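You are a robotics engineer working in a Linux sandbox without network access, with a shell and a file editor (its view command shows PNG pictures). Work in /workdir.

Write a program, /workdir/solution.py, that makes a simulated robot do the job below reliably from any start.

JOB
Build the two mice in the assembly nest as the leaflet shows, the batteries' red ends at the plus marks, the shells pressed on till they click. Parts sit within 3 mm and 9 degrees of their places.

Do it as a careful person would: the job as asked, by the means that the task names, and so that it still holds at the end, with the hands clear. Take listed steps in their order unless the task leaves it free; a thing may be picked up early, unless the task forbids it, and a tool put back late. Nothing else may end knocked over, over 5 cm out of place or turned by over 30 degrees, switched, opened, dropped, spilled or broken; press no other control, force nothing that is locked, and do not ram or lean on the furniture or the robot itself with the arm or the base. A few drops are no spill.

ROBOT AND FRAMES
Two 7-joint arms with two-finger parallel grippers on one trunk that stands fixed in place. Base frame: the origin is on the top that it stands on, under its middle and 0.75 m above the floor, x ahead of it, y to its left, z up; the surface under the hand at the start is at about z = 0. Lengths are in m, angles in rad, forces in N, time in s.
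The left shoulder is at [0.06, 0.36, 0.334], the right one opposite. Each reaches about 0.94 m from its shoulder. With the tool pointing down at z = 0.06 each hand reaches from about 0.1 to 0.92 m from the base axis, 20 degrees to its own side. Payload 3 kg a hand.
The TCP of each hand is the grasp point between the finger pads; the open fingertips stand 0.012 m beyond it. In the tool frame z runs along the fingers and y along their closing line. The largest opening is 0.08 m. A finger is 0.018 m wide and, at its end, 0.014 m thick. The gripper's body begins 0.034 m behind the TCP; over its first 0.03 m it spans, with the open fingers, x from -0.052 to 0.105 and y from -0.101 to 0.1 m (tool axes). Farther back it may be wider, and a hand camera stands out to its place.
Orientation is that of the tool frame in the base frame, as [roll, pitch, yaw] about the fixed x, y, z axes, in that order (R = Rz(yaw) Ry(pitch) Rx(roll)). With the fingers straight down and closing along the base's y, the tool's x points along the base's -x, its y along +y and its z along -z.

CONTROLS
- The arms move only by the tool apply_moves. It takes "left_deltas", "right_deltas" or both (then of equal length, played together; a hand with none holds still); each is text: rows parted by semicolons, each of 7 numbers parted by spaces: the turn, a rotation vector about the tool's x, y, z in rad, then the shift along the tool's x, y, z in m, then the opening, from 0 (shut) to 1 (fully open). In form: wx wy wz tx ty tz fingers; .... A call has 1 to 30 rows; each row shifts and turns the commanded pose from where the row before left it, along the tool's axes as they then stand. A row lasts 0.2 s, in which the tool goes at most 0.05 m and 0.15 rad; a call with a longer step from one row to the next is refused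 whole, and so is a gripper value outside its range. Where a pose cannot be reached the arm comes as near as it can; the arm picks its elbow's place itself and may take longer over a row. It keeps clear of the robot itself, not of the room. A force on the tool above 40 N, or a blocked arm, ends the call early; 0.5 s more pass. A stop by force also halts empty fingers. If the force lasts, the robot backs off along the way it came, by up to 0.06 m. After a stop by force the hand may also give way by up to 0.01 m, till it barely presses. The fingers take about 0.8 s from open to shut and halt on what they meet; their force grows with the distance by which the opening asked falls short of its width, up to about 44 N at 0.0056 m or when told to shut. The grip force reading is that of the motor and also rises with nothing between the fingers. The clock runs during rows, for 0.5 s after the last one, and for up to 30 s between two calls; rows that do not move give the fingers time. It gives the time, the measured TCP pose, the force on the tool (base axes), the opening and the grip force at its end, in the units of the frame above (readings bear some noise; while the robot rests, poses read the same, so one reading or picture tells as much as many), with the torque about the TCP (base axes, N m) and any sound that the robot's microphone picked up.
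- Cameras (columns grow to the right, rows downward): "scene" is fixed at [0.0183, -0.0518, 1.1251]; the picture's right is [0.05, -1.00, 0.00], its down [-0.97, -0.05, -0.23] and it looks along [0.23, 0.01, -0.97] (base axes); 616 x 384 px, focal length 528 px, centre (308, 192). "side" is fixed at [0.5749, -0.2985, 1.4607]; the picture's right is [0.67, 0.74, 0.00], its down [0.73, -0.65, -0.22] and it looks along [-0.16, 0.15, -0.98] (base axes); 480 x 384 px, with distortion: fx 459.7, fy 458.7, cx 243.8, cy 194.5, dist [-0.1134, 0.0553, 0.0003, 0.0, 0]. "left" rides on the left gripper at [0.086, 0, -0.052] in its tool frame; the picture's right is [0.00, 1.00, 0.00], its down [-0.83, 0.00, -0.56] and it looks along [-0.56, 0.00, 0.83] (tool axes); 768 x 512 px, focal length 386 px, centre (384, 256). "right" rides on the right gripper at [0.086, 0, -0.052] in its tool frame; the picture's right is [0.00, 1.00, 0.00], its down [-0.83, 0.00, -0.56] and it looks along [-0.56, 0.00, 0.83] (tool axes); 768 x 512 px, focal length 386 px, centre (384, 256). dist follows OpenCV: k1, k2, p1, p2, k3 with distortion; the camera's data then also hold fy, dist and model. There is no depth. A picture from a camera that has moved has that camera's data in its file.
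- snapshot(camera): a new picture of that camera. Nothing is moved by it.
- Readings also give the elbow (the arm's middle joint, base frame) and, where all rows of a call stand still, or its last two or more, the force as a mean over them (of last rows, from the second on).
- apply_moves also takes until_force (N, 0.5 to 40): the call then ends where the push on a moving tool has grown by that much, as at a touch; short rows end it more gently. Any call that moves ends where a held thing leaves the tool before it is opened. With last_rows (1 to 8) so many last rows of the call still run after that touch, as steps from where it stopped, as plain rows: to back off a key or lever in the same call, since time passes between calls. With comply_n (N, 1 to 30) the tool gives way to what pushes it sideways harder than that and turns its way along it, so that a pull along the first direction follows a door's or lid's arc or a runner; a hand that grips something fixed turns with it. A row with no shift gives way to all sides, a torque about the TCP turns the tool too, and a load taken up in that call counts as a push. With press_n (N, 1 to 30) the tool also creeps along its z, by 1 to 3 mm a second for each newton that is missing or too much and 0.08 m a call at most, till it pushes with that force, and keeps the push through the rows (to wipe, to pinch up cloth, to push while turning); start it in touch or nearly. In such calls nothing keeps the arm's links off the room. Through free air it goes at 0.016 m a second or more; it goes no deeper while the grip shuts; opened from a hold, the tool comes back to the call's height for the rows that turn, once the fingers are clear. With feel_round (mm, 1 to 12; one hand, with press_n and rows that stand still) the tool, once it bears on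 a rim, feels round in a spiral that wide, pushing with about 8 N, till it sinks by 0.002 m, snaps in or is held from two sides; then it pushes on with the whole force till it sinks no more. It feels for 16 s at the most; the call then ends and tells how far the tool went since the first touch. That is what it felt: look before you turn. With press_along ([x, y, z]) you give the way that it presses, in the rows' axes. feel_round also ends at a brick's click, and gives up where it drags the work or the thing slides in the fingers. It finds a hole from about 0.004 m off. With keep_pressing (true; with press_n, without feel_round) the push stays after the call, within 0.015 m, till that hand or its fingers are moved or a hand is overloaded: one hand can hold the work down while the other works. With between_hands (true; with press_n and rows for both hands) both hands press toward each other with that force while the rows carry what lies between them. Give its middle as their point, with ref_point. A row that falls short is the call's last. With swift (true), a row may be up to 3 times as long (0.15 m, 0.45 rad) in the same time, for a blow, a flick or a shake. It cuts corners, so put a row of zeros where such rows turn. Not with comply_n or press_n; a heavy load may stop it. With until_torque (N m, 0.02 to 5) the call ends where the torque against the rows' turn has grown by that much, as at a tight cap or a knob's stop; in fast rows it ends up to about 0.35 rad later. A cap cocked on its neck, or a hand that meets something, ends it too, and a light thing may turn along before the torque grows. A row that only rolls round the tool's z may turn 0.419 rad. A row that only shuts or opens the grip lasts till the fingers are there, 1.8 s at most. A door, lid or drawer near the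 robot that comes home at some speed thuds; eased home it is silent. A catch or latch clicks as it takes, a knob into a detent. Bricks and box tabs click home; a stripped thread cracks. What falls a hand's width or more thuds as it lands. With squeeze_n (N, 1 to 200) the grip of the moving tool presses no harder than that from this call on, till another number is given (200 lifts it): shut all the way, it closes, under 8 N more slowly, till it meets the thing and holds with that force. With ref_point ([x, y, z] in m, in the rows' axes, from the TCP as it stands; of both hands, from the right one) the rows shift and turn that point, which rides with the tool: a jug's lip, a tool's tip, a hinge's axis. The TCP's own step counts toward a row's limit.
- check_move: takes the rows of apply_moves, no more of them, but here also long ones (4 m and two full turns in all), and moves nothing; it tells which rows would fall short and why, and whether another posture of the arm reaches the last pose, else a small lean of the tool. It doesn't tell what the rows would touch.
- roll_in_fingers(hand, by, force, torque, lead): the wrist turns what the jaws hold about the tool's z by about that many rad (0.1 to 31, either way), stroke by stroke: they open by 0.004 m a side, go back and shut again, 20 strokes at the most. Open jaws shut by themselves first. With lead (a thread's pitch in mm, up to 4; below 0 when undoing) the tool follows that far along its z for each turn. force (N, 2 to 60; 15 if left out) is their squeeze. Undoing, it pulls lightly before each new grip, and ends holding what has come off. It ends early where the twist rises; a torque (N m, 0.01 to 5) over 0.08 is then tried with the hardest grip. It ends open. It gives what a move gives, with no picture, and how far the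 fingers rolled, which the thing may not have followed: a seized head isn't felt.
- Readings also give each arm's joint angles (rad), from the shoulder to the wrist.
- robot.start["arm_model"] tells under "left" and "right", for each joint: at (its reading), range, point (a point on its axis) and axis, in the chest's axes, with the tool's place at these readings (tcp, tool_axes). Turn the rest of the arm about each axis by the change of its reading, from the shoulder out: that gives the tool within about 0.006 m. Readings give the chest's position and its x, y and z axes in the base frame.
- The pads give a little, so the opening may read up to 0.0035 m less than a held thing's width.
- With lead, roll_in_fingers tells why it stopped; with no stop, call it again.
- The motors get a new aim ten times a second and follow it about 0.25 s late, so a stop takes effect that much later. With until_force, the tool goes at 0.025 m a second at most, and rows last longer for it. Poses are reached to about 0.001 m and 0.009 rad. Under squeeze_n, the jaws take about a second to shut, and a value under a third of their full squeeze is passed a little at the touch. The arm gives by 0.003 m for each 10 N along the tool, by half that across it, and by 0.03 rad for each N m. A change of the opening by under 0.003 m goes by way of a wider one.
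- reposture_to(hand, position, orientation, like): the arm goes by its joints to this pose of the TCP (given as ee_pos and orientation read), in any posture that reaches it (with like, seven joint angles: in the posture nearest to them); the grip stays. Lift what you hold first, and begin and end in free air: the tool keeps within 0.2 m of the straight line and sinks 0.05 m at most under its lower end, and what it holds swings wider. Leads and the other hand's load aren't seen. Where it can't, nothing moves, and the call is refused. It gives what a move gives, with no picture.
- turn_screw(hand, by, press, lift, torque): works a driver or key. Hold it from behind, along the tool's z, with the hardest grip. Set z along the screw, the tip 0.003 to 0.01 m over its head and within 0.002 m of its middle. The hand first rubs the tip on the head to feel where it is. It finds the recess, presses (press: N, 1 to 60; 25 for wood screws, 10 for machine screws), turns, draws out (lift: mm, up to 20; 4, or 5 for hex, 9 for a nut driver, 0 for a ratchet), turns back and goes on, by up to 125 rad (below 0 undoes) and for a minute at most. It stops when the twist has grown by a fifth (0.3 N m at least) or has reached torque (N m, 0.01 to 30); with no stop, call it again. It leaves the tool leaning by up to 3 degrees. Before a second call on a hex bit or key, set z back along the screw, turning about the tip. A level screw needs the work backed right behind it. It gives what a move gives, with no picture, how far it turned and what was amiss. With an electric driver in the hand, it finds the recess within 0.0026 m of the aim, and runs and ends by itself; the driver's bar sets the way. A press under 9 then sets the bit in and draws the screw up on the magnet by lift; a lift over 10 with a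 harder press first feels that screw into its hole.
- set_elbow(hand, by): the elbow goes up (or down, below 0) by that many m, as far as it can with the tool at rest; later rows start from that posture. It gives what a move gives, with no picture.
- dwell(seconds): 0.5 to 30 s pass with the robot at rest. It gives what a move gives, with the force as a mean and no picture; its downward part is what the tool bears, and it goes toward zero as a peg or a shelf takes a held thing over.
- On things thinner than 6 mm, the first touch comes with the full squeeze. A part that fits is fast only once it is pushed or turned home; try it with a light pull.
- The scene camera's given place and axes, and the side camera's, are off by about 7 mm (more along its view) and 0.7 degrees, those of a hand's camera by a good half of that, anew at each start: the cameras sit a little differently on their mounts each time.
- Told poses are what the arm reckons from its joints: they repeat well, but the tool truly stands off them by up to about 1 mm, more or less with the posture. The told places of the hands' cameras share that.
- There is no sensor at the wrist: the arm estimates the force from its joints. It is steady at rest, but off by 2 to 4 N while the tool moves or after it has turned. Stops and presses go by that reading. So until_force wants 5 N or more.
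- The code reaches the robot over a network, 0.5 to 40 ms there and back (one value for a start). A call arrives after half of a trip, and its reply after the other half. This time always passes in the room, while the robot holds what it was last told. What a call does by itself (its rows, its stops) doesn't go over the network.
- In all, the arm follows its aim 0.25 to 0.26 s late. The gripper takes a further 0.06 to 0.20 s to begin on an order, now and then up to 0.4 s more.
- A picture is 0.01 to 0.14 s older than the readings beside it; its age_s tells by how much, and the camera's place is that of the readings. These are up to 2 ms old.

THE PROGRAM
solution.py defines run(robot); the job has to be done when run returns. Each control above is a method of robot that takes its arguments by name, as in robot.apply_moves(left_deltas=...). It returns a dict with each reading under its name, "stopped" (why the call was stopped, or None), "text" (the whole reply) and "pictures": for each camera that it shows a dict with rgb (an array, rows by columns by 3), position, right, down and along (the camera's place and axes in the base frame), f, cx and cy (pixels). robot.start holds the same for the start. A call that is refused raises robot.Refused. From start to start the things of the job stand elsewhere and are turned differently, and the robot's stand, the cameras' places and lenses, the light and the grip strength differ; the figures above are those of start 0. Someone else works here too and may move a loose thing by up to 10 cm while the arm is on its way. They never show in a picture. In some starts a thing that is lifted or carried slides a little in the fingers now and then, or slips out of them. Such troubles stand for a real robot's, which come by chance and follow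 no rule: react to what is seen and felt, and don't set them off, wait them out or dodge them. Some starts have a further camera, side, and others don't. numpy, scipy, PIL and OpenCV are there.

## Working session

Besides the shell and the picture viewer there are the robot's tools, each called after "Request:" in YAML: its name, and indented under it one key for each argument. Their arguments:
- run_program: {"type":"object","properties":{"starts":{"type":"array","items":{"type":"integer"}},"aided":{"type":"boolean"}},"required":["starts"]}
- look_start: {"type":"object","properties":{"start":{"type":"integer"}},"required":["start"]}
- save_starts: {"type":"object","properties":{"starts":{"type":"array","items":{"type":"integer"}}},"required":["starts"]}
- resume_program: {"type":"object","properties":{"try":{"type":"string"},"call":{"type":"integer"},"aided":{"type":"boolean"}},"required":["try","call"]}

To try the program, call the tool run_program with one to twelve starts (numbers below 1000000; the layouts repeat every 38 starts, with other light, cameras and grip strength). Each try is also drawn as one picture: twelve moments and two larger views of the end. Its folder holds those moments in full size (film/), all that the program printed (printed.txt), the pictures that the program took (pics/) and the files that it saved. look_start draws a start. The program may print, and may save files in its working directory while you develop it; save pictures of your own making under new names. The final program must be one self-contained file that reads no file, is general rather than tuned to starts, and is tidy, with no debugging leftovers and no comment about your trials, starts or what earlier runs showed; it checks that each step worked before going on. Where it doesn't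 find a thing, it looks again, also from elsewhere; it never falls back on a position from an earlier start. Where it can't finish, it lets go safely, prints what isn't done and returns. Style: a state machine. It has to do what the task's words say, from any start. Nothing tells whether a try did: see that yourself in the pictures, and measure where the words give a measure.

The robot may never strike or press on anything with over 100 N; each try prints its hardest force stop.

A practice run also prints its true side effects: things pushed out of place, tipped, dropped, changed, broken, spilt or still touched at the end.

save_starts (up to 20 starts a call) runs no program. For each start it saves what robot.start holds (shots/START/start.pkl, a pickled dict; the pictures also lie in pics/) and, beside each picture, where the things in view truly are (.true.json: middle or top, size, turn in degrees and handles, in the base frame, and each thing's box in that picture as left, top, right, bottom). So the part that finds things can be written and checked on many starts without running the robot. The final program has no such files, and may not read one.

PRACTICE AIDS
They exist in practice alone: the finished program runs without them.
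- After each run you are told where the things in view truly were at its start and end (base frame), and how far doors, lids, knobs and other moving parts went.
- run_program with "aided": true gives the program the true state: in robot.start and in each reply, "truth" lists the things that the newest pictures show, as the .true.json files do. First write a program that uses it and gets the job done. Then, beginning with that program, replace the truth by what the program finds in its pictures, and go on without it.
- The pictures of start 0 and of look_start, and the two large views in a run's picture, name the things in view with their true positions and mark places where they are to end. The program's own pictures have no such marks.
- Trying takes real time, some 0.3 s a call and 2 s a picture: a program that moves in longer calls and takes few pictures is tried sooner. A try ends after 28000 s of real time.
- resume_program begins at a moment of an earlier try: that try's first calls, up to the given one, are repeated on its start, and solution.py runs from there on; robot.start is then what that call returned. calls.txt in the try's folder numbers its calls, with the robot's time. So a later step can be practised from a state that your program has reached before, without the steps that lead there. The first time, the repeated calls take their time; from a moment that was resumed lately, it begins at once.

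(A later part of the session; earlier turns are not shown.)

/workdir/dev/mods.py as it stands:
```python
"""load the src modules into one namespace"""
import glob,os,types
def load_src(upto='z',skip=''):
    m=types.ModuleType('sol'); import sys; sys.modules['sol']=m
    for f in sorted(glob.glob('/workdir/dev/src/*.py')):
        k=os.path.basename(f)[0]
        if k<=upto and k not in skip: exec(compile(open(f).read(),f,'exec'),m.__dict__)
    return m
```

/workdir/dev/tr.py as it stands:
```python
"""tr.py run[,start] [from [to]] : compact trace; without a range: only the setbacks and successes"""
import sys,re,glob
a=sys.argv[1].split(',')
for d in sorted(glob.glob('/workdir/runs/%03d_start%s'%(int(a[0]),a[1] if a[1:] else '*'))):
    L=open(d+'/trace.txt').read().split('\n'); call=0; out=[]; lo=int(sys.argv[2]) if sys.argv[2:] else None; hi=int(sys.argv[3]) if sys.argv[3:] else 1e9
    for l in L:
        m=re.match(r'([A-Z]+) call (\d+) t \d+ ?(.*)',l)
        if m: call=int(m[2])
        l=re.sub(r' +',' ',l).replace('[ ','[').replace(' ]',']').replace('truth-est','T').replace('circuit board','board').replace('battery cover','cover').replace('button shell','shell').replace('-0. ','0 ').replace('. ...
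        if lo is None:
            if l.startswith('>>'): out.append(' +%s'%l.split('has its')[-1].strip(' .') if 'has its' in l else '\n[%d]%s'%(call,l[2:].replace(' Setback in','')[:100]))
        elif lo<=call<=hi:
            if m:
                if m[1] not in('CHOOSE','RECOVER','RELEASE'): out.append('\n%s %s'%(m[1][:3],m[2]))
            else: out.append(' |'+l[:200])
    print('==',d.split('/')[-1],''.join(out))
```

View /workdir/runs/025_start3/film.png

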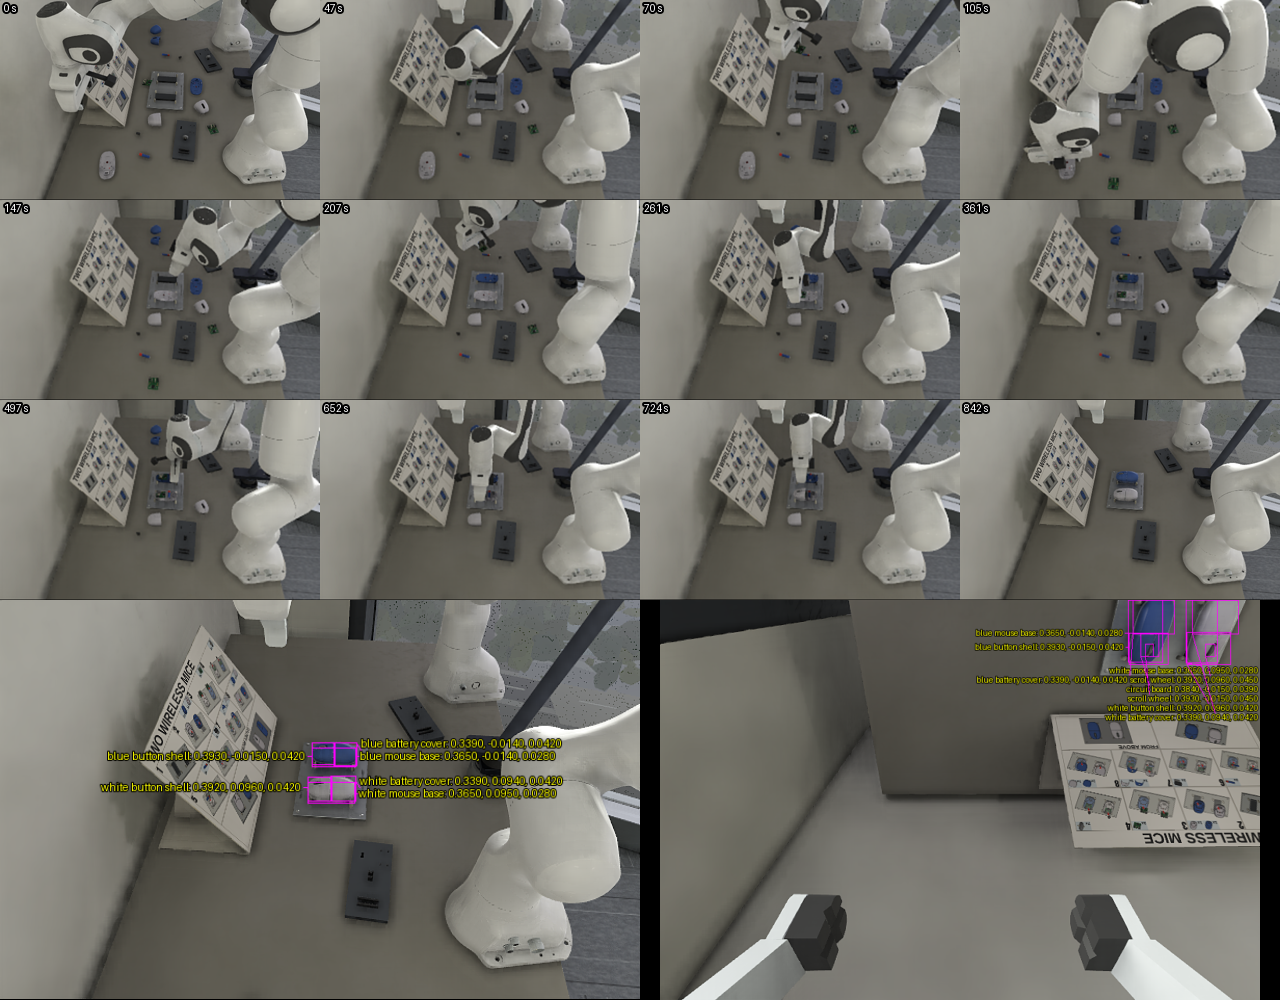

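```bash
cd /workdir/dev; cat src/h_find.py; cat rv.py
```

```text
# ---------------------------------------------------------------- finding things

@functools.cache
def pattern(mesh, rest):
    """Spots that a mesh shows from above, as (paint, weight, spots): the most telling paint first, a ring round it last."""
    lying = resting(mesh, rest)
    points = apply(lying, mesh.points)
    low, high = points.min(0), points.max(0)
    step = np.sqrt(np.prod((high - low)[:2])) / 30
    rim = min(2 * MM + 0.25 * high[2], 0.015)
    grid = np.stack(np.meshgrid(*(np.arange(a - rim - 3 * step, b + rim + 3 * step, step) for a, b in zip(low, high[:2]))), -1)
    above = View(None, (1e4, 0.5, 0.5), shift(z=10) @ turn("x", 180), [])
    pixels = above.project(level(grid.reshape(-1, 2), 0))
    depth, _, paint, owner = above.cast(pixels, [(mesh, lying)])
    inside = (owner == 0) & (paint > 0)
    away = ndimage.distance_transform_edt(~inside.reshape(grid.shape[:2])).ravel() * step
    spots = apply(above.pose, above.rays(pixels) * np.where(inside, depth, 10 - min(high[2] / 2, 0.01))[:, None])
    paints, counts = np.unique(paint[inside], return_counts=True)
    shares = np.sqrt(counts) / np.sqrt(counts).sum()
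    telling = counts * np.linalg.norm(tone(PAINT_COLOURS[paints]) - tone(PAINT_COLOURS[0]), axis=1) ** 2
    groups = [(paints[k], shares[k], inside & (paint == paints[k])) for k in np.argsort(-telling)]
    groups.append((groups[0][0], -0.6, (away > rim) & (away < rim + 2 * step)))
    random = np.random.default_rng(0)
    return [(paint, weight, apply(inverse(lying), random.permutation(spots[chosen])[:int(50 * abs(weight)) + 2]))
            for paint, weight, chosen in groups]


def resting(mesh, rest):
    """The pose of a mesh that is turned over by rest and lies on the level z = 0, its middle over the origin."""
    turned = turn(*rest) @ shift(*-mesh.centre)
    return shift(z=-apply(turned, mesh.points)[:, 2].min()) @ turned


def likeness(view, mesh, pose, rest=FLAT):
    """How well the colours in a view fit a mesh at a pose."""
    means = [sample(view.evidence(paint), view.project(apply(pose, spots))).mean() for paint, _, spots in pattern(mesh, rest)]
    return weigh(means, mesh, rest)


def weigh(means, mesh, rest):
    """One score from the evidence for each part of a pattern; without its most telling paint it is nothing."""
    return np.minimum(2 * means[0], 1) * sum(mean * np.float32(weight) for mean, (_, weight, _) in zip(means, pattern(mesh, rest)))


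class Search:
    """A search for things in a few views, in which some known things are blanked out."""

    def __init__(self, views, blanked, supports):
        self.views = [(view, view.covered(view.fingers + scene_of(blanked))) for view in views]
        self.others, self.supports = blanked + supports, supports

    def _plan(self, paint, origin, cell, shape):
        """The evidence for a paint on a level grid; near views count most."""
        total, weight = np.full(shape, 1e-7, np.float32), np.full(shape, 1e-6, np.float32)
        x, y = (origin[k] + cell * np.arange(shape[k], dtype=np.float32) for k in (0, 1))
        for view, covered in self.views:
            local = inverse(view.pose)[:3] @ np.array([(0, cell, 0, 0), (cell, 0, 0, 0), (*origin, 1)]).T
            lens = np.array([(view.focal, 0, view.middle[0]), (0, view.focal, view.middle[1]), (0, 0, 1)])
            free, evidence = (cv2.warpPerspective(image, lens @ local, shape[::-1], flags=cv2.INTER_LINEAR | cv2.WARP_INVERSE_MAP)
                              for image in ((~covered).astype(np.float32), view.evidence(paint)))
            ahead = local[2, 0] * np.arange(shape[1]) + local[2, 1] * np.arange(shape[0])[:, None] + local[2, 2] > 0
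            place = view.pose[:3, 3].tolist()
            worth = (free > 0.99) * ahead * (0.1 / ((x[:, None] - place[0]) ** 2 + (y - place[1]) ** 2 + place[2] ** 2)) ** 5
            total, weight = total + worth * evidence, weight + worth
        return (total / weight).astype(np.float32)

    def _seeds(self, kind, rest, area, count):
        """Poses within an area (two corners) at which the colours suggest a kind of thing, best first."""
        mesh, lying = kind.mesh, resting(kind.mesh, rest)
        size = np.ptp(apply(lying, mesh.points), axis=0)[:2].min()
        cell = np.clip(size / 14, 2 * MM, 6 * MM)
        low, border = np.array(area[0]), int((mesh.radius + 0.03) / cell)
        rows, columns = ((area[1] - low) / cell).astype(int) + 1
        shape = rows + 2 * border, columns + 2 * border
        plan = functools.cache(lambda paint, z: self._plan(paint, (*(low - border * cell), z * 2 * cell), cell, shape))

        def mean(paint, spots):
            cells = (spots / (cell, cell, 2 * cell)).round().astype(int) + (border, border, 0)
            return sum(plan(paint, z)[i:i + rows, j:j + columns] for i, j, z in cells) / len(cells)

        turned = [turn("z", yaw) @ lying for yaw in kind.yaws]
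        scores = np.array([weigh([mean(paint, apply(pose, spots)) for paint, _, spots in pattern(mesh, rest)], mesh, rest)
                           for pose in turned])
        seeds, reach, least = [], int(0.7 * size / cell) + 1, max(0.12, 0.45 * scores.max())
        for _ in range(count):
            _, i, j = np.unravel_index(scores.argmax(), scores.shape)
            if scores[:, i, j].max() < least:
                break
            window = scores[:, max(i - reach, 0):i + reach + 1, max(j - reach, 0):j + reach + 1]
            enough = 0.75 * window.max()
            while window.max() > enough:
                which, k, m = np.unravel_index(window.argmax(), window.shape)
                seeds.append(shift(*(low + cell * np.array([max(i - reach, 0) + k, max(j - reach, 0) + m]))) @ turned[which])
                window[np.cos((np.array(kind.yaws) - kind.yaws[which]) * DEG) > 0.6] = 0
            window[:] = 0
        return seeds

    def _clearest(self, mesh, rest, pose):
        """The nearest view that shows all of a thing, or else the nearest few that show some of it."""
        spots = apply(pose, np.vstack([spots for _, weight, spots in pattern(mesh, rest) if weight > 0]))
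        shares = []
        for view, covered in sorted(self.views, key=lambda pair: np.linalg.norm(pair[0].pose[:3, 3] - spots.mean(0))):
            pixels = view.project(spots)
            column, row = pixels[view.inside(pixels)].astype(int).T
            shares.append(((~covered[row, column]).sum() / len(spots), view))
            if shares[-1][0] > 0.9:
                return [view]
        return [view for share, view in sorted(shares, key=lambda pair: -pair[0])[:2] if share > 0.15]

    def settle(self, kind, pose):
        """The thing that the views show at about this pose."""
        mesh, centre = kind.mesh, apply(pose, kind.mesh.centre)
        rest = kind.rest_at(pose)
        others, views = nearby(self.others, centre, mesh.radius), self._clearest(mesh, rest, pose)
        if not views:
            return Thing(mesh, pose, kind)
        toward = views[0].pose[:3, 3] - centre
        reach = int(np.clip((0.003 + mesh.radius / 8) * views[0].focal / np.linalg.norm(toward), 5, 18))

        def attempt(seed, rise, tilt):
            found, score = fit(mesh, seed, views, scene_of(others), (8, 8, rise, tilt, tilt, 10), (reach, 4, 2))
            return Thing(mesh, upright(kind, found, UP), kind, score + max(likeness(view, mesh, found, rest) for view in views))

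        best = attempt(pose, 0.35, 0.4) if rest is FLAT else attempt(pose, 1, 5)
        if self.supports and not (kind is WHEEL and rest is FLAT) and clearance(centre[None], mesh.radius, others) < 0:
            ways = range(0, 360, 60) if 0.3 < best.score < 1.25 else ()
            for seed in [best.pose] + [about(centre, turn("z", way) @ turn("y", 18) @ turn("z", -way)) @ pose for way in ways]:
                leaning = attempt(shift(*toward * 0.005 / toward[2]) @ seed, 6, 8)
                best = leaning if leaning.score > best.score + 0.03 else best
        return best

    def candidates(self, kind, rests, area):
        """Things of a kind that may lie in an area, each with its score."""
        for rest in rests:
            for pose in self._seeds(kind, rest, area, kind.seeds):
                yield self.settle(kind, shift(z=height_of(self.supports, apply(pose, kind.mesh.centre))) @ pose)


def overlap(a, b):
    """Whether the middle of either thing lies over the other."""
    def over(one, other):
        spot = apply(inverse(other.pose), np.r_[one.centre[:2], other.centre[2]])
        return (np.abs(spot - other.mesh.centre) < (other.mesh.high - other.mesh.low) / 2 + 2 * MM).all()
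    return over(a, b) or over(b, a)


def coincides(thing, others):
    return any(np.linalg.norm(thing.centre - other.centre) < thing.mesh.radius / 2 for other in others)


def lies_over(upper, lower):
    outlines = [cv2.convexHull((thing.points[:, :2] / MM).astype(np.float32)) for thing in (upper, lower)]
    return cv2.intersectConvexConvex(*outlines)[0] > 3


def scene_of(things):
    return [(thing.mesh, thing.pose) for thing in things]


def nearby(things, point, distance):
    return [thing for thing in things if np.linalg.norm(thing.centre - point) < thing.mesh.radius + distance + 0.03]


def height_of(things, point):
    """How high the things reach at a point."""
    above = View(None, (1e4, 0.5, 0.5), shift(*point[:2], 1) @ turn("x", 180), [])
    depth = above.cast(np.array([(0.0, 0.0), (40, 40), (-40, -40)]), scene_of(things))[0]
    return max(1 - np.median(depth), 0)


class Bench:
    """What is known to lie on the bench."""

    def __init__(self, space):
        self.space = space
        self.things = []
        self.mice = {}              # by colour: the base in the nest, with all that is built on it
        self.built = []             # the parts that are in the mice
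        self.ghosts = []            # things that a closer look didn't bear out
        self.upset = set()          # kinds that have fallen or been moved, and may lie anyhow

    def of(self, *kinds):
        return [thing for thing in self.things if thing.kind in kinds]

    @property
    def nest(self):
        return self.of(NEST)[0]

    @property
    def parts(self):
        return [thing for thing in self.things if thing.kind.grips]

    def around(self, point, distance, without=None):
        return [thing for thing in nearby(self.things + list(self.mice.values()), point, distance) if thing is not without]

    def missing(self):
        wanted = Counter({kind: kind.count for tier in SEARCH_ORDER for kind in tier})
        return wanted - Counter(thing.kind for thing in self.things + self.built)

    def area(self, kind):
        """The corners of the area where a kind of thing may lie."""
        if kind is NEST:
            return np.array([(0.05, -0.6), (0.5, 0.5)])
        x, y = self.nest.pose[:2, 3]
        if kind is LEAFLET:
            return np.array([(x + 0.19, y - 0.1), (x + 0.3, y + 0.11)])
        return np.array([(-0.06, y - 0.62), (0.71, y + 0.6)] if kind in self.upset else [(-0.02, y - 0.54), (0.68, y + 0.495)])

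    def scan(self, views, stale=(), window=(-np.inf, np.inf)):
        """Look within a window (two corners) for all that is missing, and afresh for the stale things; gives what was found."""
        self.things = [thing for thing in self.things if thing not in stale]
        known = len(self.things)
        for tier in SEARCH_ORDER:
            wanted, found = self.missing(), []
            for kind in tier:
                if wanted[kind] and (kind is NEST or self.of(NEST)):
                    hints = [thing.pose for thing in stale if thing.kind is kind]
                    found += self._candidates(kind, views, np.clip(self.area(kind), *window), hints)
            taken = [thing for thing in self.built if thing.kind in tier]
            for thing in sorted((thing for thing in found if not coincides(thing, taken)), key=lambda thing: -thing.score):
                if thing.score > thing.kind.least and wanted[thing.kind] > 0 and not any(overlap(thing, other) for other in self.of(*tier)):
                    self.things.append(thing)
                    wanted[thing.kind] -= 1
        return self.things[known:]

    def _candidates(self, kind, views, area, hints):
        mice = list(self.mice.values())
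        supports = self.of(NEST, HOLDER) + mice if kind.perches or kind is WHEEL or kind in self.upset else []
        if kind not in self.upset:
            supports = [thing for thing in supports if thing not in mice]
        search = Search(views, [thing for thing in self.space.stands + self.things + mice if thing not in supports], supports)
        guesses = [holder.pose @ CRADLE for holder in self.of(HOLDER)] if kind is WHEEL else []
        rests = () if kind in (WHEEL, LEAFLET) else kind.rests
        if kind is LEAFLET:     # its print hides its colour, so its whole area is tried
            guesses = [shift(*spot) for spot in itertools.product(*map(np.arange, *area, (0.025, 0.025)))]
        if kind in self.upset:
            guesses += [mouse.pose @ kind.seat for mouse in mice if kind not in BASES.values()]
            rests = kind.rests + kind.falls
        found = [search.settle(kind, pose) for pose in guesses] + list(search.candidates(kind, rests, area))
        ghosts = [ghost for ghost in self.ghosts if ghost.kind is kind]
        return [search.settle(kind, pose) for pose in hints] + [thing for thing in found if not coincides(thing, ghosts)]
"""offline access to a recorded run: R=Run(dir|'19' |'19,0'); R.view(pic), R.fits, R.truth(pic); CLI: rv.py run pic[:kind] ... -> v/rv.png"""
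from off import *
import glob
def rundir(r):
    if os.path.isdir(str(r)): return r
    a=str(r).split(','); return sorted(glob.glob('/workdir/runs/%03d_start%s'%(int(a[0]),a[1] if a[1:] else '*')))[0]
class Run:
    def __init__(s,r):
        s.dir=rundir(r); s.start,s.calls=pickle.load(open(s.dir+'/rec.pkl','rb')); s.fits=pickle.load(open(s.dir+'/fits.pkl','rb'))
        s.snaps=[(k,c[1]['camera'],c[2]) for k,c in enumerate(s.calls) if c[0]=='snapshot']; s.tint={}
        for k,cam,r in s.snaps:
            if cam not in s.tint: s.tint[cam]=unit(np.median(s.raw(r,cam)[200:].reshape(-1,3),axis=0))*3**.5
    def raw(s,r,cam): return cv2.imdecode(r['pictures'][cam]['rgb'],1).astype(np.float32)
    def truth(s,pic): return s.snaps[pic-1][2].get('truth')
    def view(s,pic):
        k,cam,r=s.snaps[pic-1]; p=r['pictures'][cam]; rgb=s.raw(r,cam); rgb/=(s.tint[cam]*np.median(rgb[200::4,::4])).astype(np.float32)
        f=next((f for f in s.fits if f[0]==pic),None)
        if f is None: return View(rgb,(p['f'],p['cx'],p['cy']),camera_pose(p),[])
        v=View(rgb,(p['f'],p['cx'],p['cy']),f[5],[(fingers_mesh(round(f[7]/MM,1)),f[6])]); v.tool=f[6]; return v
    def at(s,pic): return [(f[1],f[2],f[3] or KD[f[2]].mesh,f[4],[(KD[n].mesh,p) for n,p in f[8]]) for f in s.fits if f[0]==pic]
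if __name__=='__main__':
    R=Run(sys.argv[1]); ims=[]
    for a in sys.argv[2:]:
        pic,*key=a.split(':'); pic=int(pic); v=R.view(pic)
        if key==['raw']: ims.append(label(cv2.resize((255*np.clip(v.rgb[::-1,::-1]/2.3,0,1)**.7).astype(np.uint8),(630,420),interpolation=cv2.INTER_AREA),a)); continue
        for tag,name,m,p,o in R.at(pic):
            if not key or key[0] in name: ims.append(label(draw(v,[(m,p,o)]),'%d %s %s'%(pic,tag,name)))
    save('rv',tile(ims,min(len(ims),3 if len(ims)!=4 else 2)))
```

```bash
cd /workdir/dev; cat src/c_vision.py; grep -n "def receiver_mesh" -A14 src/b_models.py; python tr.py 25,3 | cut -c1-200; grep -n "receiver" ../runs/025_start3/trace.txt | tail -14 | cut -c1-200
```

```text
# ---------------------------------------------------------------- pictures and model fitting

TONES = np.array([(0.3, 0.59, 0.11), (-0.36, -0.7, 1.06), (0.9, -0.76, -0.14)], np.float32)  # brightness, two hues
SHADOW = 0.78   # the table's brightness close to a thing
GLOSS = 0.8     # how much of its hue a surface loses when seen at a grazing angle
UNSURE = 0.3    # a step in tone smaller than this may show either way round
HALO = 0.4      # by so many pixels blur and shadows may swell or shrink an outline
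FAINT = 0.16    # the least step in tone that makes an edge


def tone(rgb):
    """Brightness and hue, each in units of its usual scatter."""
    tones = rgb @ TONES.T
    light, hue = tones[..., :1], tones[..., 1:]
    hue = hue / (np.hypot(hue[..., :1], hue[..., 1:]) + 0.5 * (light + 0.2))
    return np.concatenate([np.log(light + 0.1) / 0.3, hue / 0.17], axis=-1)


class View:
    """A white-balanced picture, the pose of its camera, and the fingers that stand in it."""

    def __init__(self, rgb, lens, pose, fingers):
        self.rgb, self.pose, self.fingers = rgb, pose, fingers
        self.focal, self.middle = lens[0], np.array(lens[1:]) - 0.5
        self._evidence = {}

    def evidence(self, paint):
        """For each pixel, the chance that it shows this paint rather than a clearly different one."""
        if paint not in self._evidence:
            tones = tone(PAINT_COLOURS)
            rivals = [0] + [k for k in map(PAINT_NAMES.index, ("black", "white", "blue")) if np.linalg.norm(tones[k] - tones[paint]) > 1.3]
            self._evidence[paint] = self._nearness(paint) / (sum(map(self._nearness, [paint] + rivals)) + 0.03)
        return self._evidence[paint]

    def _tones(self):
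        return cv2.split(tone(self.rgb))

    def _nearness(self, paint):
        spread = 1 + sum((plane - float(value)) ** 2 for plane, value in zip(self._tones, tone(PAINT_COLOURS[paint]))) / 4
        return 1 / (spread * spread * spread)

    def covered(self, scene):
        """The pixels that these meshes cover, and the picture's border."""
        mask = np.pad(np.zeros(np.array(self.rgb.shape[:2]) - 2, np.uint8), 1, constant_values=1)
        for mesh, pose in scene:
            for points in mesh.solids:
                local = apply(inverse(self.pose) @ pose, points)
                if local[:, 2].max() > 0.02:
                    local[:, 2] = np.maximum(local[:, 2], 0.02)
                    cv2.fillConvexPoly(mask, cv2.convexHull(self.pixels(local).round().astype(np.int32)), 1)
        return cv2.dilate(mask, np.ones((3, 3))) > 0

    def pixels(self, local):
        return self.middle + self.focal * local[..., :2] / np.maximum(local[..., 2:], 1e-3)

    def project(self, points):
        return self.pixels(apply(inverse(self.pose), points))

    def inside(self, pixels, border=3):
        limit = np.array(self.rgb.shape[1::-1]) - 1 - border
        return ((pixels > border) & (pixels < limit)).all(-1)

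    def rays(self, pixels):
        return np.c_[(pixels - self.middle) / self.focal, np.ones(len(pixels))]

    def on_level(self, pixels, z):
        """Where the rays through these pixels meet the level z."""
        rays = self.rays(pixels) @ self.pose[:3, :3].T
        return self.pose[:3, 3] + rays * (z - self.pose[2, 3]) / np.minimum(rays[:, 2:], -1e-3)

    def cast(self, pixels, scene):
        """Depth, shaded colour, paint and scene index of what each pixel should show (index -1: the table)."""
        count = len(pixels)
        depth, owner = np.full(count, np.inf), np.full(count, -1)
        colour, paint = np.full((count, 3), SHADOW), np.zeros(count, int)
        u, v = pixels.astype(np.float32).T
        rays = self.rays(pixels)
        for index, (mesh, pose) in enumerate(scene):
            relative = inverse(self.pose) @ pose
            local = apply(relative, mesh.points)
            normals = mesh.normals @ relative[:3, :3].T
            offset = (normals * local[mesh.faces[:, 0]]).sum(1)
            corners = self.pixels(local)[mesh.faces]
            low, high = corners.min(1).astype(np.float32), corners.max(1).astype(np.float32)
            faces = np.flatnonzero((offset < 0) & (local[mesh.faces, 2].min(1) > 0.01)
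                                   & (high > pixels.min(0, initial=1e9)).all(1) & (low < pixels.max(0, initial=-1e9)).all(1))
            if not len(faces):
                continue
            low, high = low[faces], high[faces]
            near = np.flatnonzero(((pixels > low.min(0)) & (pixels < high.max(0))).all(1))
            nu, nv = u[near, None], v[near, None]
            ray, face = np.nonzero((nu >= low[:, 0]) & (nu <= high[:, 0]) & (nv >= low[:, 1]) & (nv <= high[:, 1]))
            ray, face = near[ray], faces[face]
            spokes = corners[face] - pixels[ray, None]
            ahead = np.roll(spokes, -1, axis=1)
            hit = (spokes[..., 0] * ahead[..., 1] <= spokes[..., 1] * ahead[..., 0]).all(1)
            ray, face = ray[hit], face[hit]
            z = offset[face] / np.minimum((normals[face] * rays[ray]).sum(1), -1e-9)
            order = np.argsort(-z)
            order = order[z[order] < depth[ray[order]]]
            ray, face = ray[order], face[order]
            depth[ray], owner[ray], paint[ray] = z[order], index, mesh.paint[face]
            shaded = PAINT_COLOURS[mesh.paint[face]] * (0.66 + 0.34 * mesh.normals[face] @ pose[2, :3])[:, None]
            sheen = GLOSS * (1 + dot(normals[face], unit(rays[ray])))[:, None] ** 3     # at a grazing angle it mirrors the table
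            colour[ray] = shaded + sheen * (shaded.mean(1, keepdims=True) - shaded)
        return depth, colour, paint, owner


def sample(image, pixels):
    """Bilinear samples at an array of pixels of any shape."""
    flat = pixels.reshape(-1, 2).astype(np.float32)
    grid = np.pad(flat, ((0, 512 - len(flat) % 512), (0, 0))).reshape(-1, 512, 2)
    values = cv2.remap(image, grid, None, cv2.INTER_LINEAR, borderMode=cv2.BORDER_REPLICATE)
    return values.reshape(-1, *image.shape[2:])[:len(flat)].reshape(pixels.shape[:-1] + image.shape[2:])


def contrast(a, b):
    """The step in brightness and hue from colour a to colour b, in proportion to their brightness."""
    return (b - a) @ TONES.T / ((a + b) @ TONES[:1].T / 2 + 0.2)


class Edges:
    """Points on a mesh's visible edges, and how well the picture shows each edge at offsets across it."""

    def __init__(self, view, mesh, pose, others, reach):
        relative = inverse(view.pose) @ pose
        local = apply(relative, mesh.points)
        facing = dot(mesh.normals @ relative[:3, :3].T, local[mesh.faces[:, 0]]) < 0
        one, other = facing[mesh.flanks]
        edges = mesh.edges[((one != other) | (mesh.crease & one)) & (local[mesh.edges, 2].min(1) > 0.01)]
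        span = np.diff(view.pixels(local)[edges], axis=1)[:, 0]
        length = np.linalg.norm(span, axis=1)
        ends = np.cumsum(length)
        spacing = max(1.5, length.sum() / 900)
        along = np.arange(spacing / 2, length.sum(), spacing)
        which = np.searchsorted(ends, along)
        share = 1 - (ends[which] - along) / length[which]
        spots = (local[edges[which]] * np.c_[1 - share, share][..., None]).sum(1)
        inside = view.inside(view.pixels(spots))
        spots, across = spots[inside], unit(span[which[inside]][:, ::-1] * (1, -1))
        keep, step, doubt, outward = self._expect(view, spots, across, [(mesh, pose)] + others)
        spots, across, step, self.outward = spots[keep], across[keep], step[keep], outward[keep]
        self.pixels, self.points = view.pixels(spots), apply(view.pose, spots)
        self.worth = np.minimum(np.linalg.norm(step, axis=1), 0.5) * spacing
        flat = across * view.focal / spots[:, 2:]
        self.slopes = np.c_[flat, -dot(flat, spots[:, :2]) / spots[:, 2]] @ view.pose[:3, :3].T  # pixels across per metre
        self.offsets, self.strength = self._scan(view, across, step, doubt[keep], reach)

    @staticmethod
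    def _expect(view, spots, across, scene):
        """Which spots are in sight, the step in tone across each, and how much a reversed step should count, and the way out of the mesh."""
        probes = view.pixels(spots) + np.array([0, -0.9, 0.9])[:, None, None] * across
        depth, colour, paint, owner = (values.reshape(3, len(spots), *values.shape[1:])
                                       for values in view.cast(probes.reshape(-1, 2), scene))
        step, doubt = contrast(colour[1], colour[2]), np.where(paint[1] == paint[2], 0.6, 0.15)
        doubt[np.linalg.norm(step, axis=1) < UNSURE] = 0.8
        faint = np.linalg.norm(step, axis=1) < FAINT
        step[faint], doubt[faint] = (FAINT, 0, 0), 1
        outline = (owner[1] != owner[2]) | (np.abs(np.minimum(depth[1], 9) - np.minimum(depth[2], 9)) > 3 * MM)
        own = (owner[1:] == 0) & (paint[1:] > 0)
        return (depth[0] > spots[:, 2] - 0.4 * MM) & own.any(0) & (outline | ~faint), step, doubt, 1.0 * own[0] - own[1]

    def _scan(self, view, across, step, doubt, reach):
        """Cameras blur hue more than brightness, so steps in hue are taken over a longer stretch."""
        offsets = np.arange(-reach - 3, reach + 3.1, 0.5)
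        lines = self.pixels[:, None] + offsets[:, None] * across[:, None]
        sideways = 0.7 * across[:, None, ::-1] * (1, -1)
        profile = (sample(view.rgb, lines + sideways) + sample(view.rgb, lines - sideways)) / 2 @ TONES.T
        at = {k: profile[:, 5 + k:len(offsets) - 5 + k] for k in range(-5, 6)}
        seen = (at[5] + at[3] - at[-3] - at[-5]) * 0.55
        seen[..., 0] = (at[2] + at[1] - at[-1] - at[-2])[..., 0] * 0.6
        score = dot(seen, unit(step)[:, None])
        trust = np.where(score > 0, 1, doubt[:, None]) * np.abs(score / (np.linalg.norm(seen, axis=-1) + 1e-6)) ** 3
        before, here, after = np.abs([score[:, :-2], score[:, 1:-1], score[:, 2:]])
        peak = (here > before) & (here >= after)
        size = here / (at[0][:, 1:-1, 0] + 0.2) / (0.45 * np.linalg.norm(step, axis=1)[:, None])
        return (offsets[6:-6] + peak * 0.25 * (before - after) / np.minimum(before + after - 2 * here, -1e-9),
                peak * trust[:, 1:-1] * np.minimum(size, 1) ** 2)


def nearest_edges(offsets, strength, moved_by, width):
    """For edge points moved by so many pixels: the way to the best edge in the picture, and its weight."""
    errors = offsets - moved_by[:, None]
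    weights = strength / (1 + (errors / width) ** 2) ** 2
    best = np.arange(len(errors)), weights.argmax(1)
    return errors[best], weights[best]


def best_step(rows, strength, worth, stiffness, drift, reach):
    """The step that lays most edge points on edges, out of many random ones; rows turn a step into pixels."""
    width = max(reach / 5, 0.8)
    shifts = np.arange(-int(4 * width), int(4 * width) + 1)
    soft = ndimage.grey_dilation(np.log(strength + 1e-6), structure=-np.log(1 + (shifts[None] / 2 / width) ** 2), mode="nearest")
    soft = np.pad(np.exp(soft) * worth[:, None] * width / 8, ((0, 0), (1, 1))).astype(np.float32)
    scatter = np.linalg.cholesky(np.linalg.inv(np.diag(stiffness) + rows.T @ rows / len(rows) / (reach / 2.5) ** 2)).T
    random, best = np.random.default_rng(0), np.zeros((1, 7))
    for scale in (1, 0.5, 0.3, 0.15):
        steps = np.vstack([best, random.choice(best, 40 * reach) + scale * random.normal(size=(40 * reach, 7)) @ scatter])
        cells = np.clip((steps @ rows.T + reach) * 2 + 1.5, 0, soft.shape[1] - 1).astype(int)
        gain = soft[np.arange(len(rows)), cells].sum(1) - (steps + drift) ** 2 @ stiffness / 2
        best = steps[np.argsort(-gain)[:10]]
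    return best[0]


def fit(mesh, pose, views, others, slack, reaches=(8, 3, 2), axes=np.eye(3), home=None):
    """Move a mesh until its edges lie on those in the views; gives its pose and the share of its edges that show.

    slack holds the expected errors of home (the given pose by default): three shifts in mm and three turns
    in degrees about the mesh's middle, along the axes. Each round looks so many pixels to either side.
    """
    home = pose if home is None else home
    stiffness = 1 / np.r_[np.array(slack) * np.repeat([MM, DEG], 3), HALO] ** 2
    for reach in reaches:
        found = [Edges(view, mesh, pose, others + view.fingers, reach) for view in views]
        points, slopes, outward, worth, offsets, strength = (np.concatenate([getattr(edges, name) for edges in found]) for name in (
            "points", "slopes", "outward", "worth", "offsets", "strength"))
        if len(points) < 10:
            return pose, 0.0
        centre = apply(pose, mesh.centre)
        rows = np.c_[slopes @ axes, np.cross(points - centre, slopes) @ axes, outward]
        drift = np.r_[(centre - apply(home, mesh.centre)) @ axes, step_of(pose @ inverse(home))[3:] @ axes, 0]
        step = best_step(rows, strength, worth, stiffness, drift, reach) if reach > 2 else np.zeros(7)
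        for width in np.array([2, 1.4, 1, 1]) * max(reach / 5, 0.8):
            errors, weights = nearest_edges(offsets, strength, rows @ step, width)
            weights *= worth / 4 / width
            normal = np.diag(stiffness) + rows.T @ (rows * weights[:, None])
            step = step + np.linalg.solve(normal, rows.T @ (weights * errors) - stiffness * (drift + step))
        pose = about(centre, pose_of((step[:6].reshape(2, 3) @ axes.T).ravel())) @ pose
    return pose, nearest_edges(offsets, strength, rows @ step, 2.0)[1] @ worth / worth.sum()
61:def receiver_mesh():
62-    def ring(inset, z):
63-        x, y = 3.76 - inset, 7.8 - inset
64-        half = np.array([(x, 0.7 - y), (x, y - 0.7), (x - 0.7, y), (0.7 - x, y)])
65-        return level(np.vstack([half, -half]), z)
66-    cap = loft([ring(0.5, 11.4), ring(0, 12), ring(0, 17.6), ring(0.5, 18.2)], "black")
67-    return Mesh(cap + box(0, 0, 4.4, 11.9, 0, 11.4, "steel"))
68-
69-
70-def shell_mesh(paint, end):
71-    """The button shell (end 1) or the battery cover (end -1), drawn about the middle of the whole mouse."""
72-    def height(x, y):
73-        u = x / LENGTH
74-        out = (abs(u) ** 3 + np.abs(y / BREADTH / (1 - TAPER * u)) ** 3) ** (1 / 3)
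75-        return 7 + (23.4 - 2.35 * u - 4.9 * u * u) * np.maximum(1 - out ** 2.29, 0) ** 0.369
== 025_start3  +white base +blue base +board +board +wheel +wheel
[234] ALIGN: the left arm was stopped: stopped (left hand): the held thing left the tool; the commanded p +battery +battery +receiver +receiver +white shell
[423] ALIGN: the blue shell has shifted in the fingers +blue shell +blue cover
[491] ALIGN: the white cover has shifted in the fingers +white cover
[513] Both mice are built.
229:LOWER call 333 t 585 receiver
231:RELEASE call 335 t 587 receiver
233:EXAMINE call 339 t 590 receiver
234:   found receiver 1.50 pic 65
235:PLAN call 343 t 595 receiver
237:GRASP call 343 t 595 receiver
238:   refit receiver [-0.2 -0.1 -0.   0.  -0.   0.7] 0.89 pic 66 truth-est [-0.   0.3 -0. ] tilt 0/0
239:INSPECT call 353 t 606 receiver
242:ALIGN call 354 t 607 receiver
245:LOWER call 359 t 614 receiver
247:RELEASE call 361 t 618 receiver
248:CHECK call 363 t 619 receiver
250:   refit receiver [ 0.8  0.1 -0.6  0.   0.2  0. ] 0.83 pic 69 truth-est [0.6 0.7 0.4] tilt 0/1
251:>> The white mouse has its receiver.
```

```bash
cd /workdir/dev; cat off.py | head -60; python rv.py 25,9 63:rec 73:rec 75:rec 89:rec 99:rec 106:rec 107:rec 105:rec 74:rec; python rv.py 25,9 106:raw 107:raw >/dev/null; cp ../v/rv.png ../v/rv2.png; python rv.py 25,9 63:rec 73:rec 75:rec 89:rec 99:rec 106:rec 107:rec 105:rec 74:rec
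```

```text
"""offline access to surveys"""
import mods,pickle,os,cv2,time,sys,numpy as np
S=mods.load_src(os.environ.get('UPTO','z')); globals().update({k:v for k,v in S.__dict__.items() if not k.startswith('__')})
from common import tile,label,load,survey,save
from dbg import d6,draw,TN,bind
bind(S)
np.set_printoptions(suppress=True,linewidth=200,precision=2)
class Replay:
    Refused=KeyError
    def __init__(s,n): s.start,s.log=survey(n); s.k=0
    def snapshot(s,camera): s.k+=1; return s.log[s.k-1]
NOM=np.eye(4); NOM[:3,:3]=Rotation.from_matrix(np.array([[0,-.828,-.5607],[1,0,0],[0,-.5607,.828]])).as_matrix(); NOM[:3,3]=[.086,0,-.052]
def truths(n):
    st,log=survey(n); T={}
    for r in [st]+log:
        for t in r['truth']:
            if 'centre' in t: T[(t['name'],tuple(t['centre']))]=t
    return list(T.values())
def prep(n):
    rb=Replay(n); rig=Rig(rb); V=[]
    for a in rig.arms: a.mount=NOM
    for r in rb.log:
        (k,p),=r['pictures'].items(); a=rig.arms[k=='right']; a.pose=camera_pose(p)@inverse(NOM); a.width=.08
        was=a.sighted; V.append(rig.look(a))
        if not a.sighted: print('CAL failed',n,k)
    return rig,V
KD={k.name:k for tier in SEARCH_ORDER for k in tier}
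def found(n):
    rig=Rig(Replay(n)); b=Bench(rig.space); b.things=[Thing(KD[k].mesh,p,KD[k],s) for k,p,s in pickle.load(open(f'/workdir/survey/found{n}.pkl','rb'))]
    rig.space.lay_out(b.nest,b.of(LEAFLET)[0]); return rig,b
```

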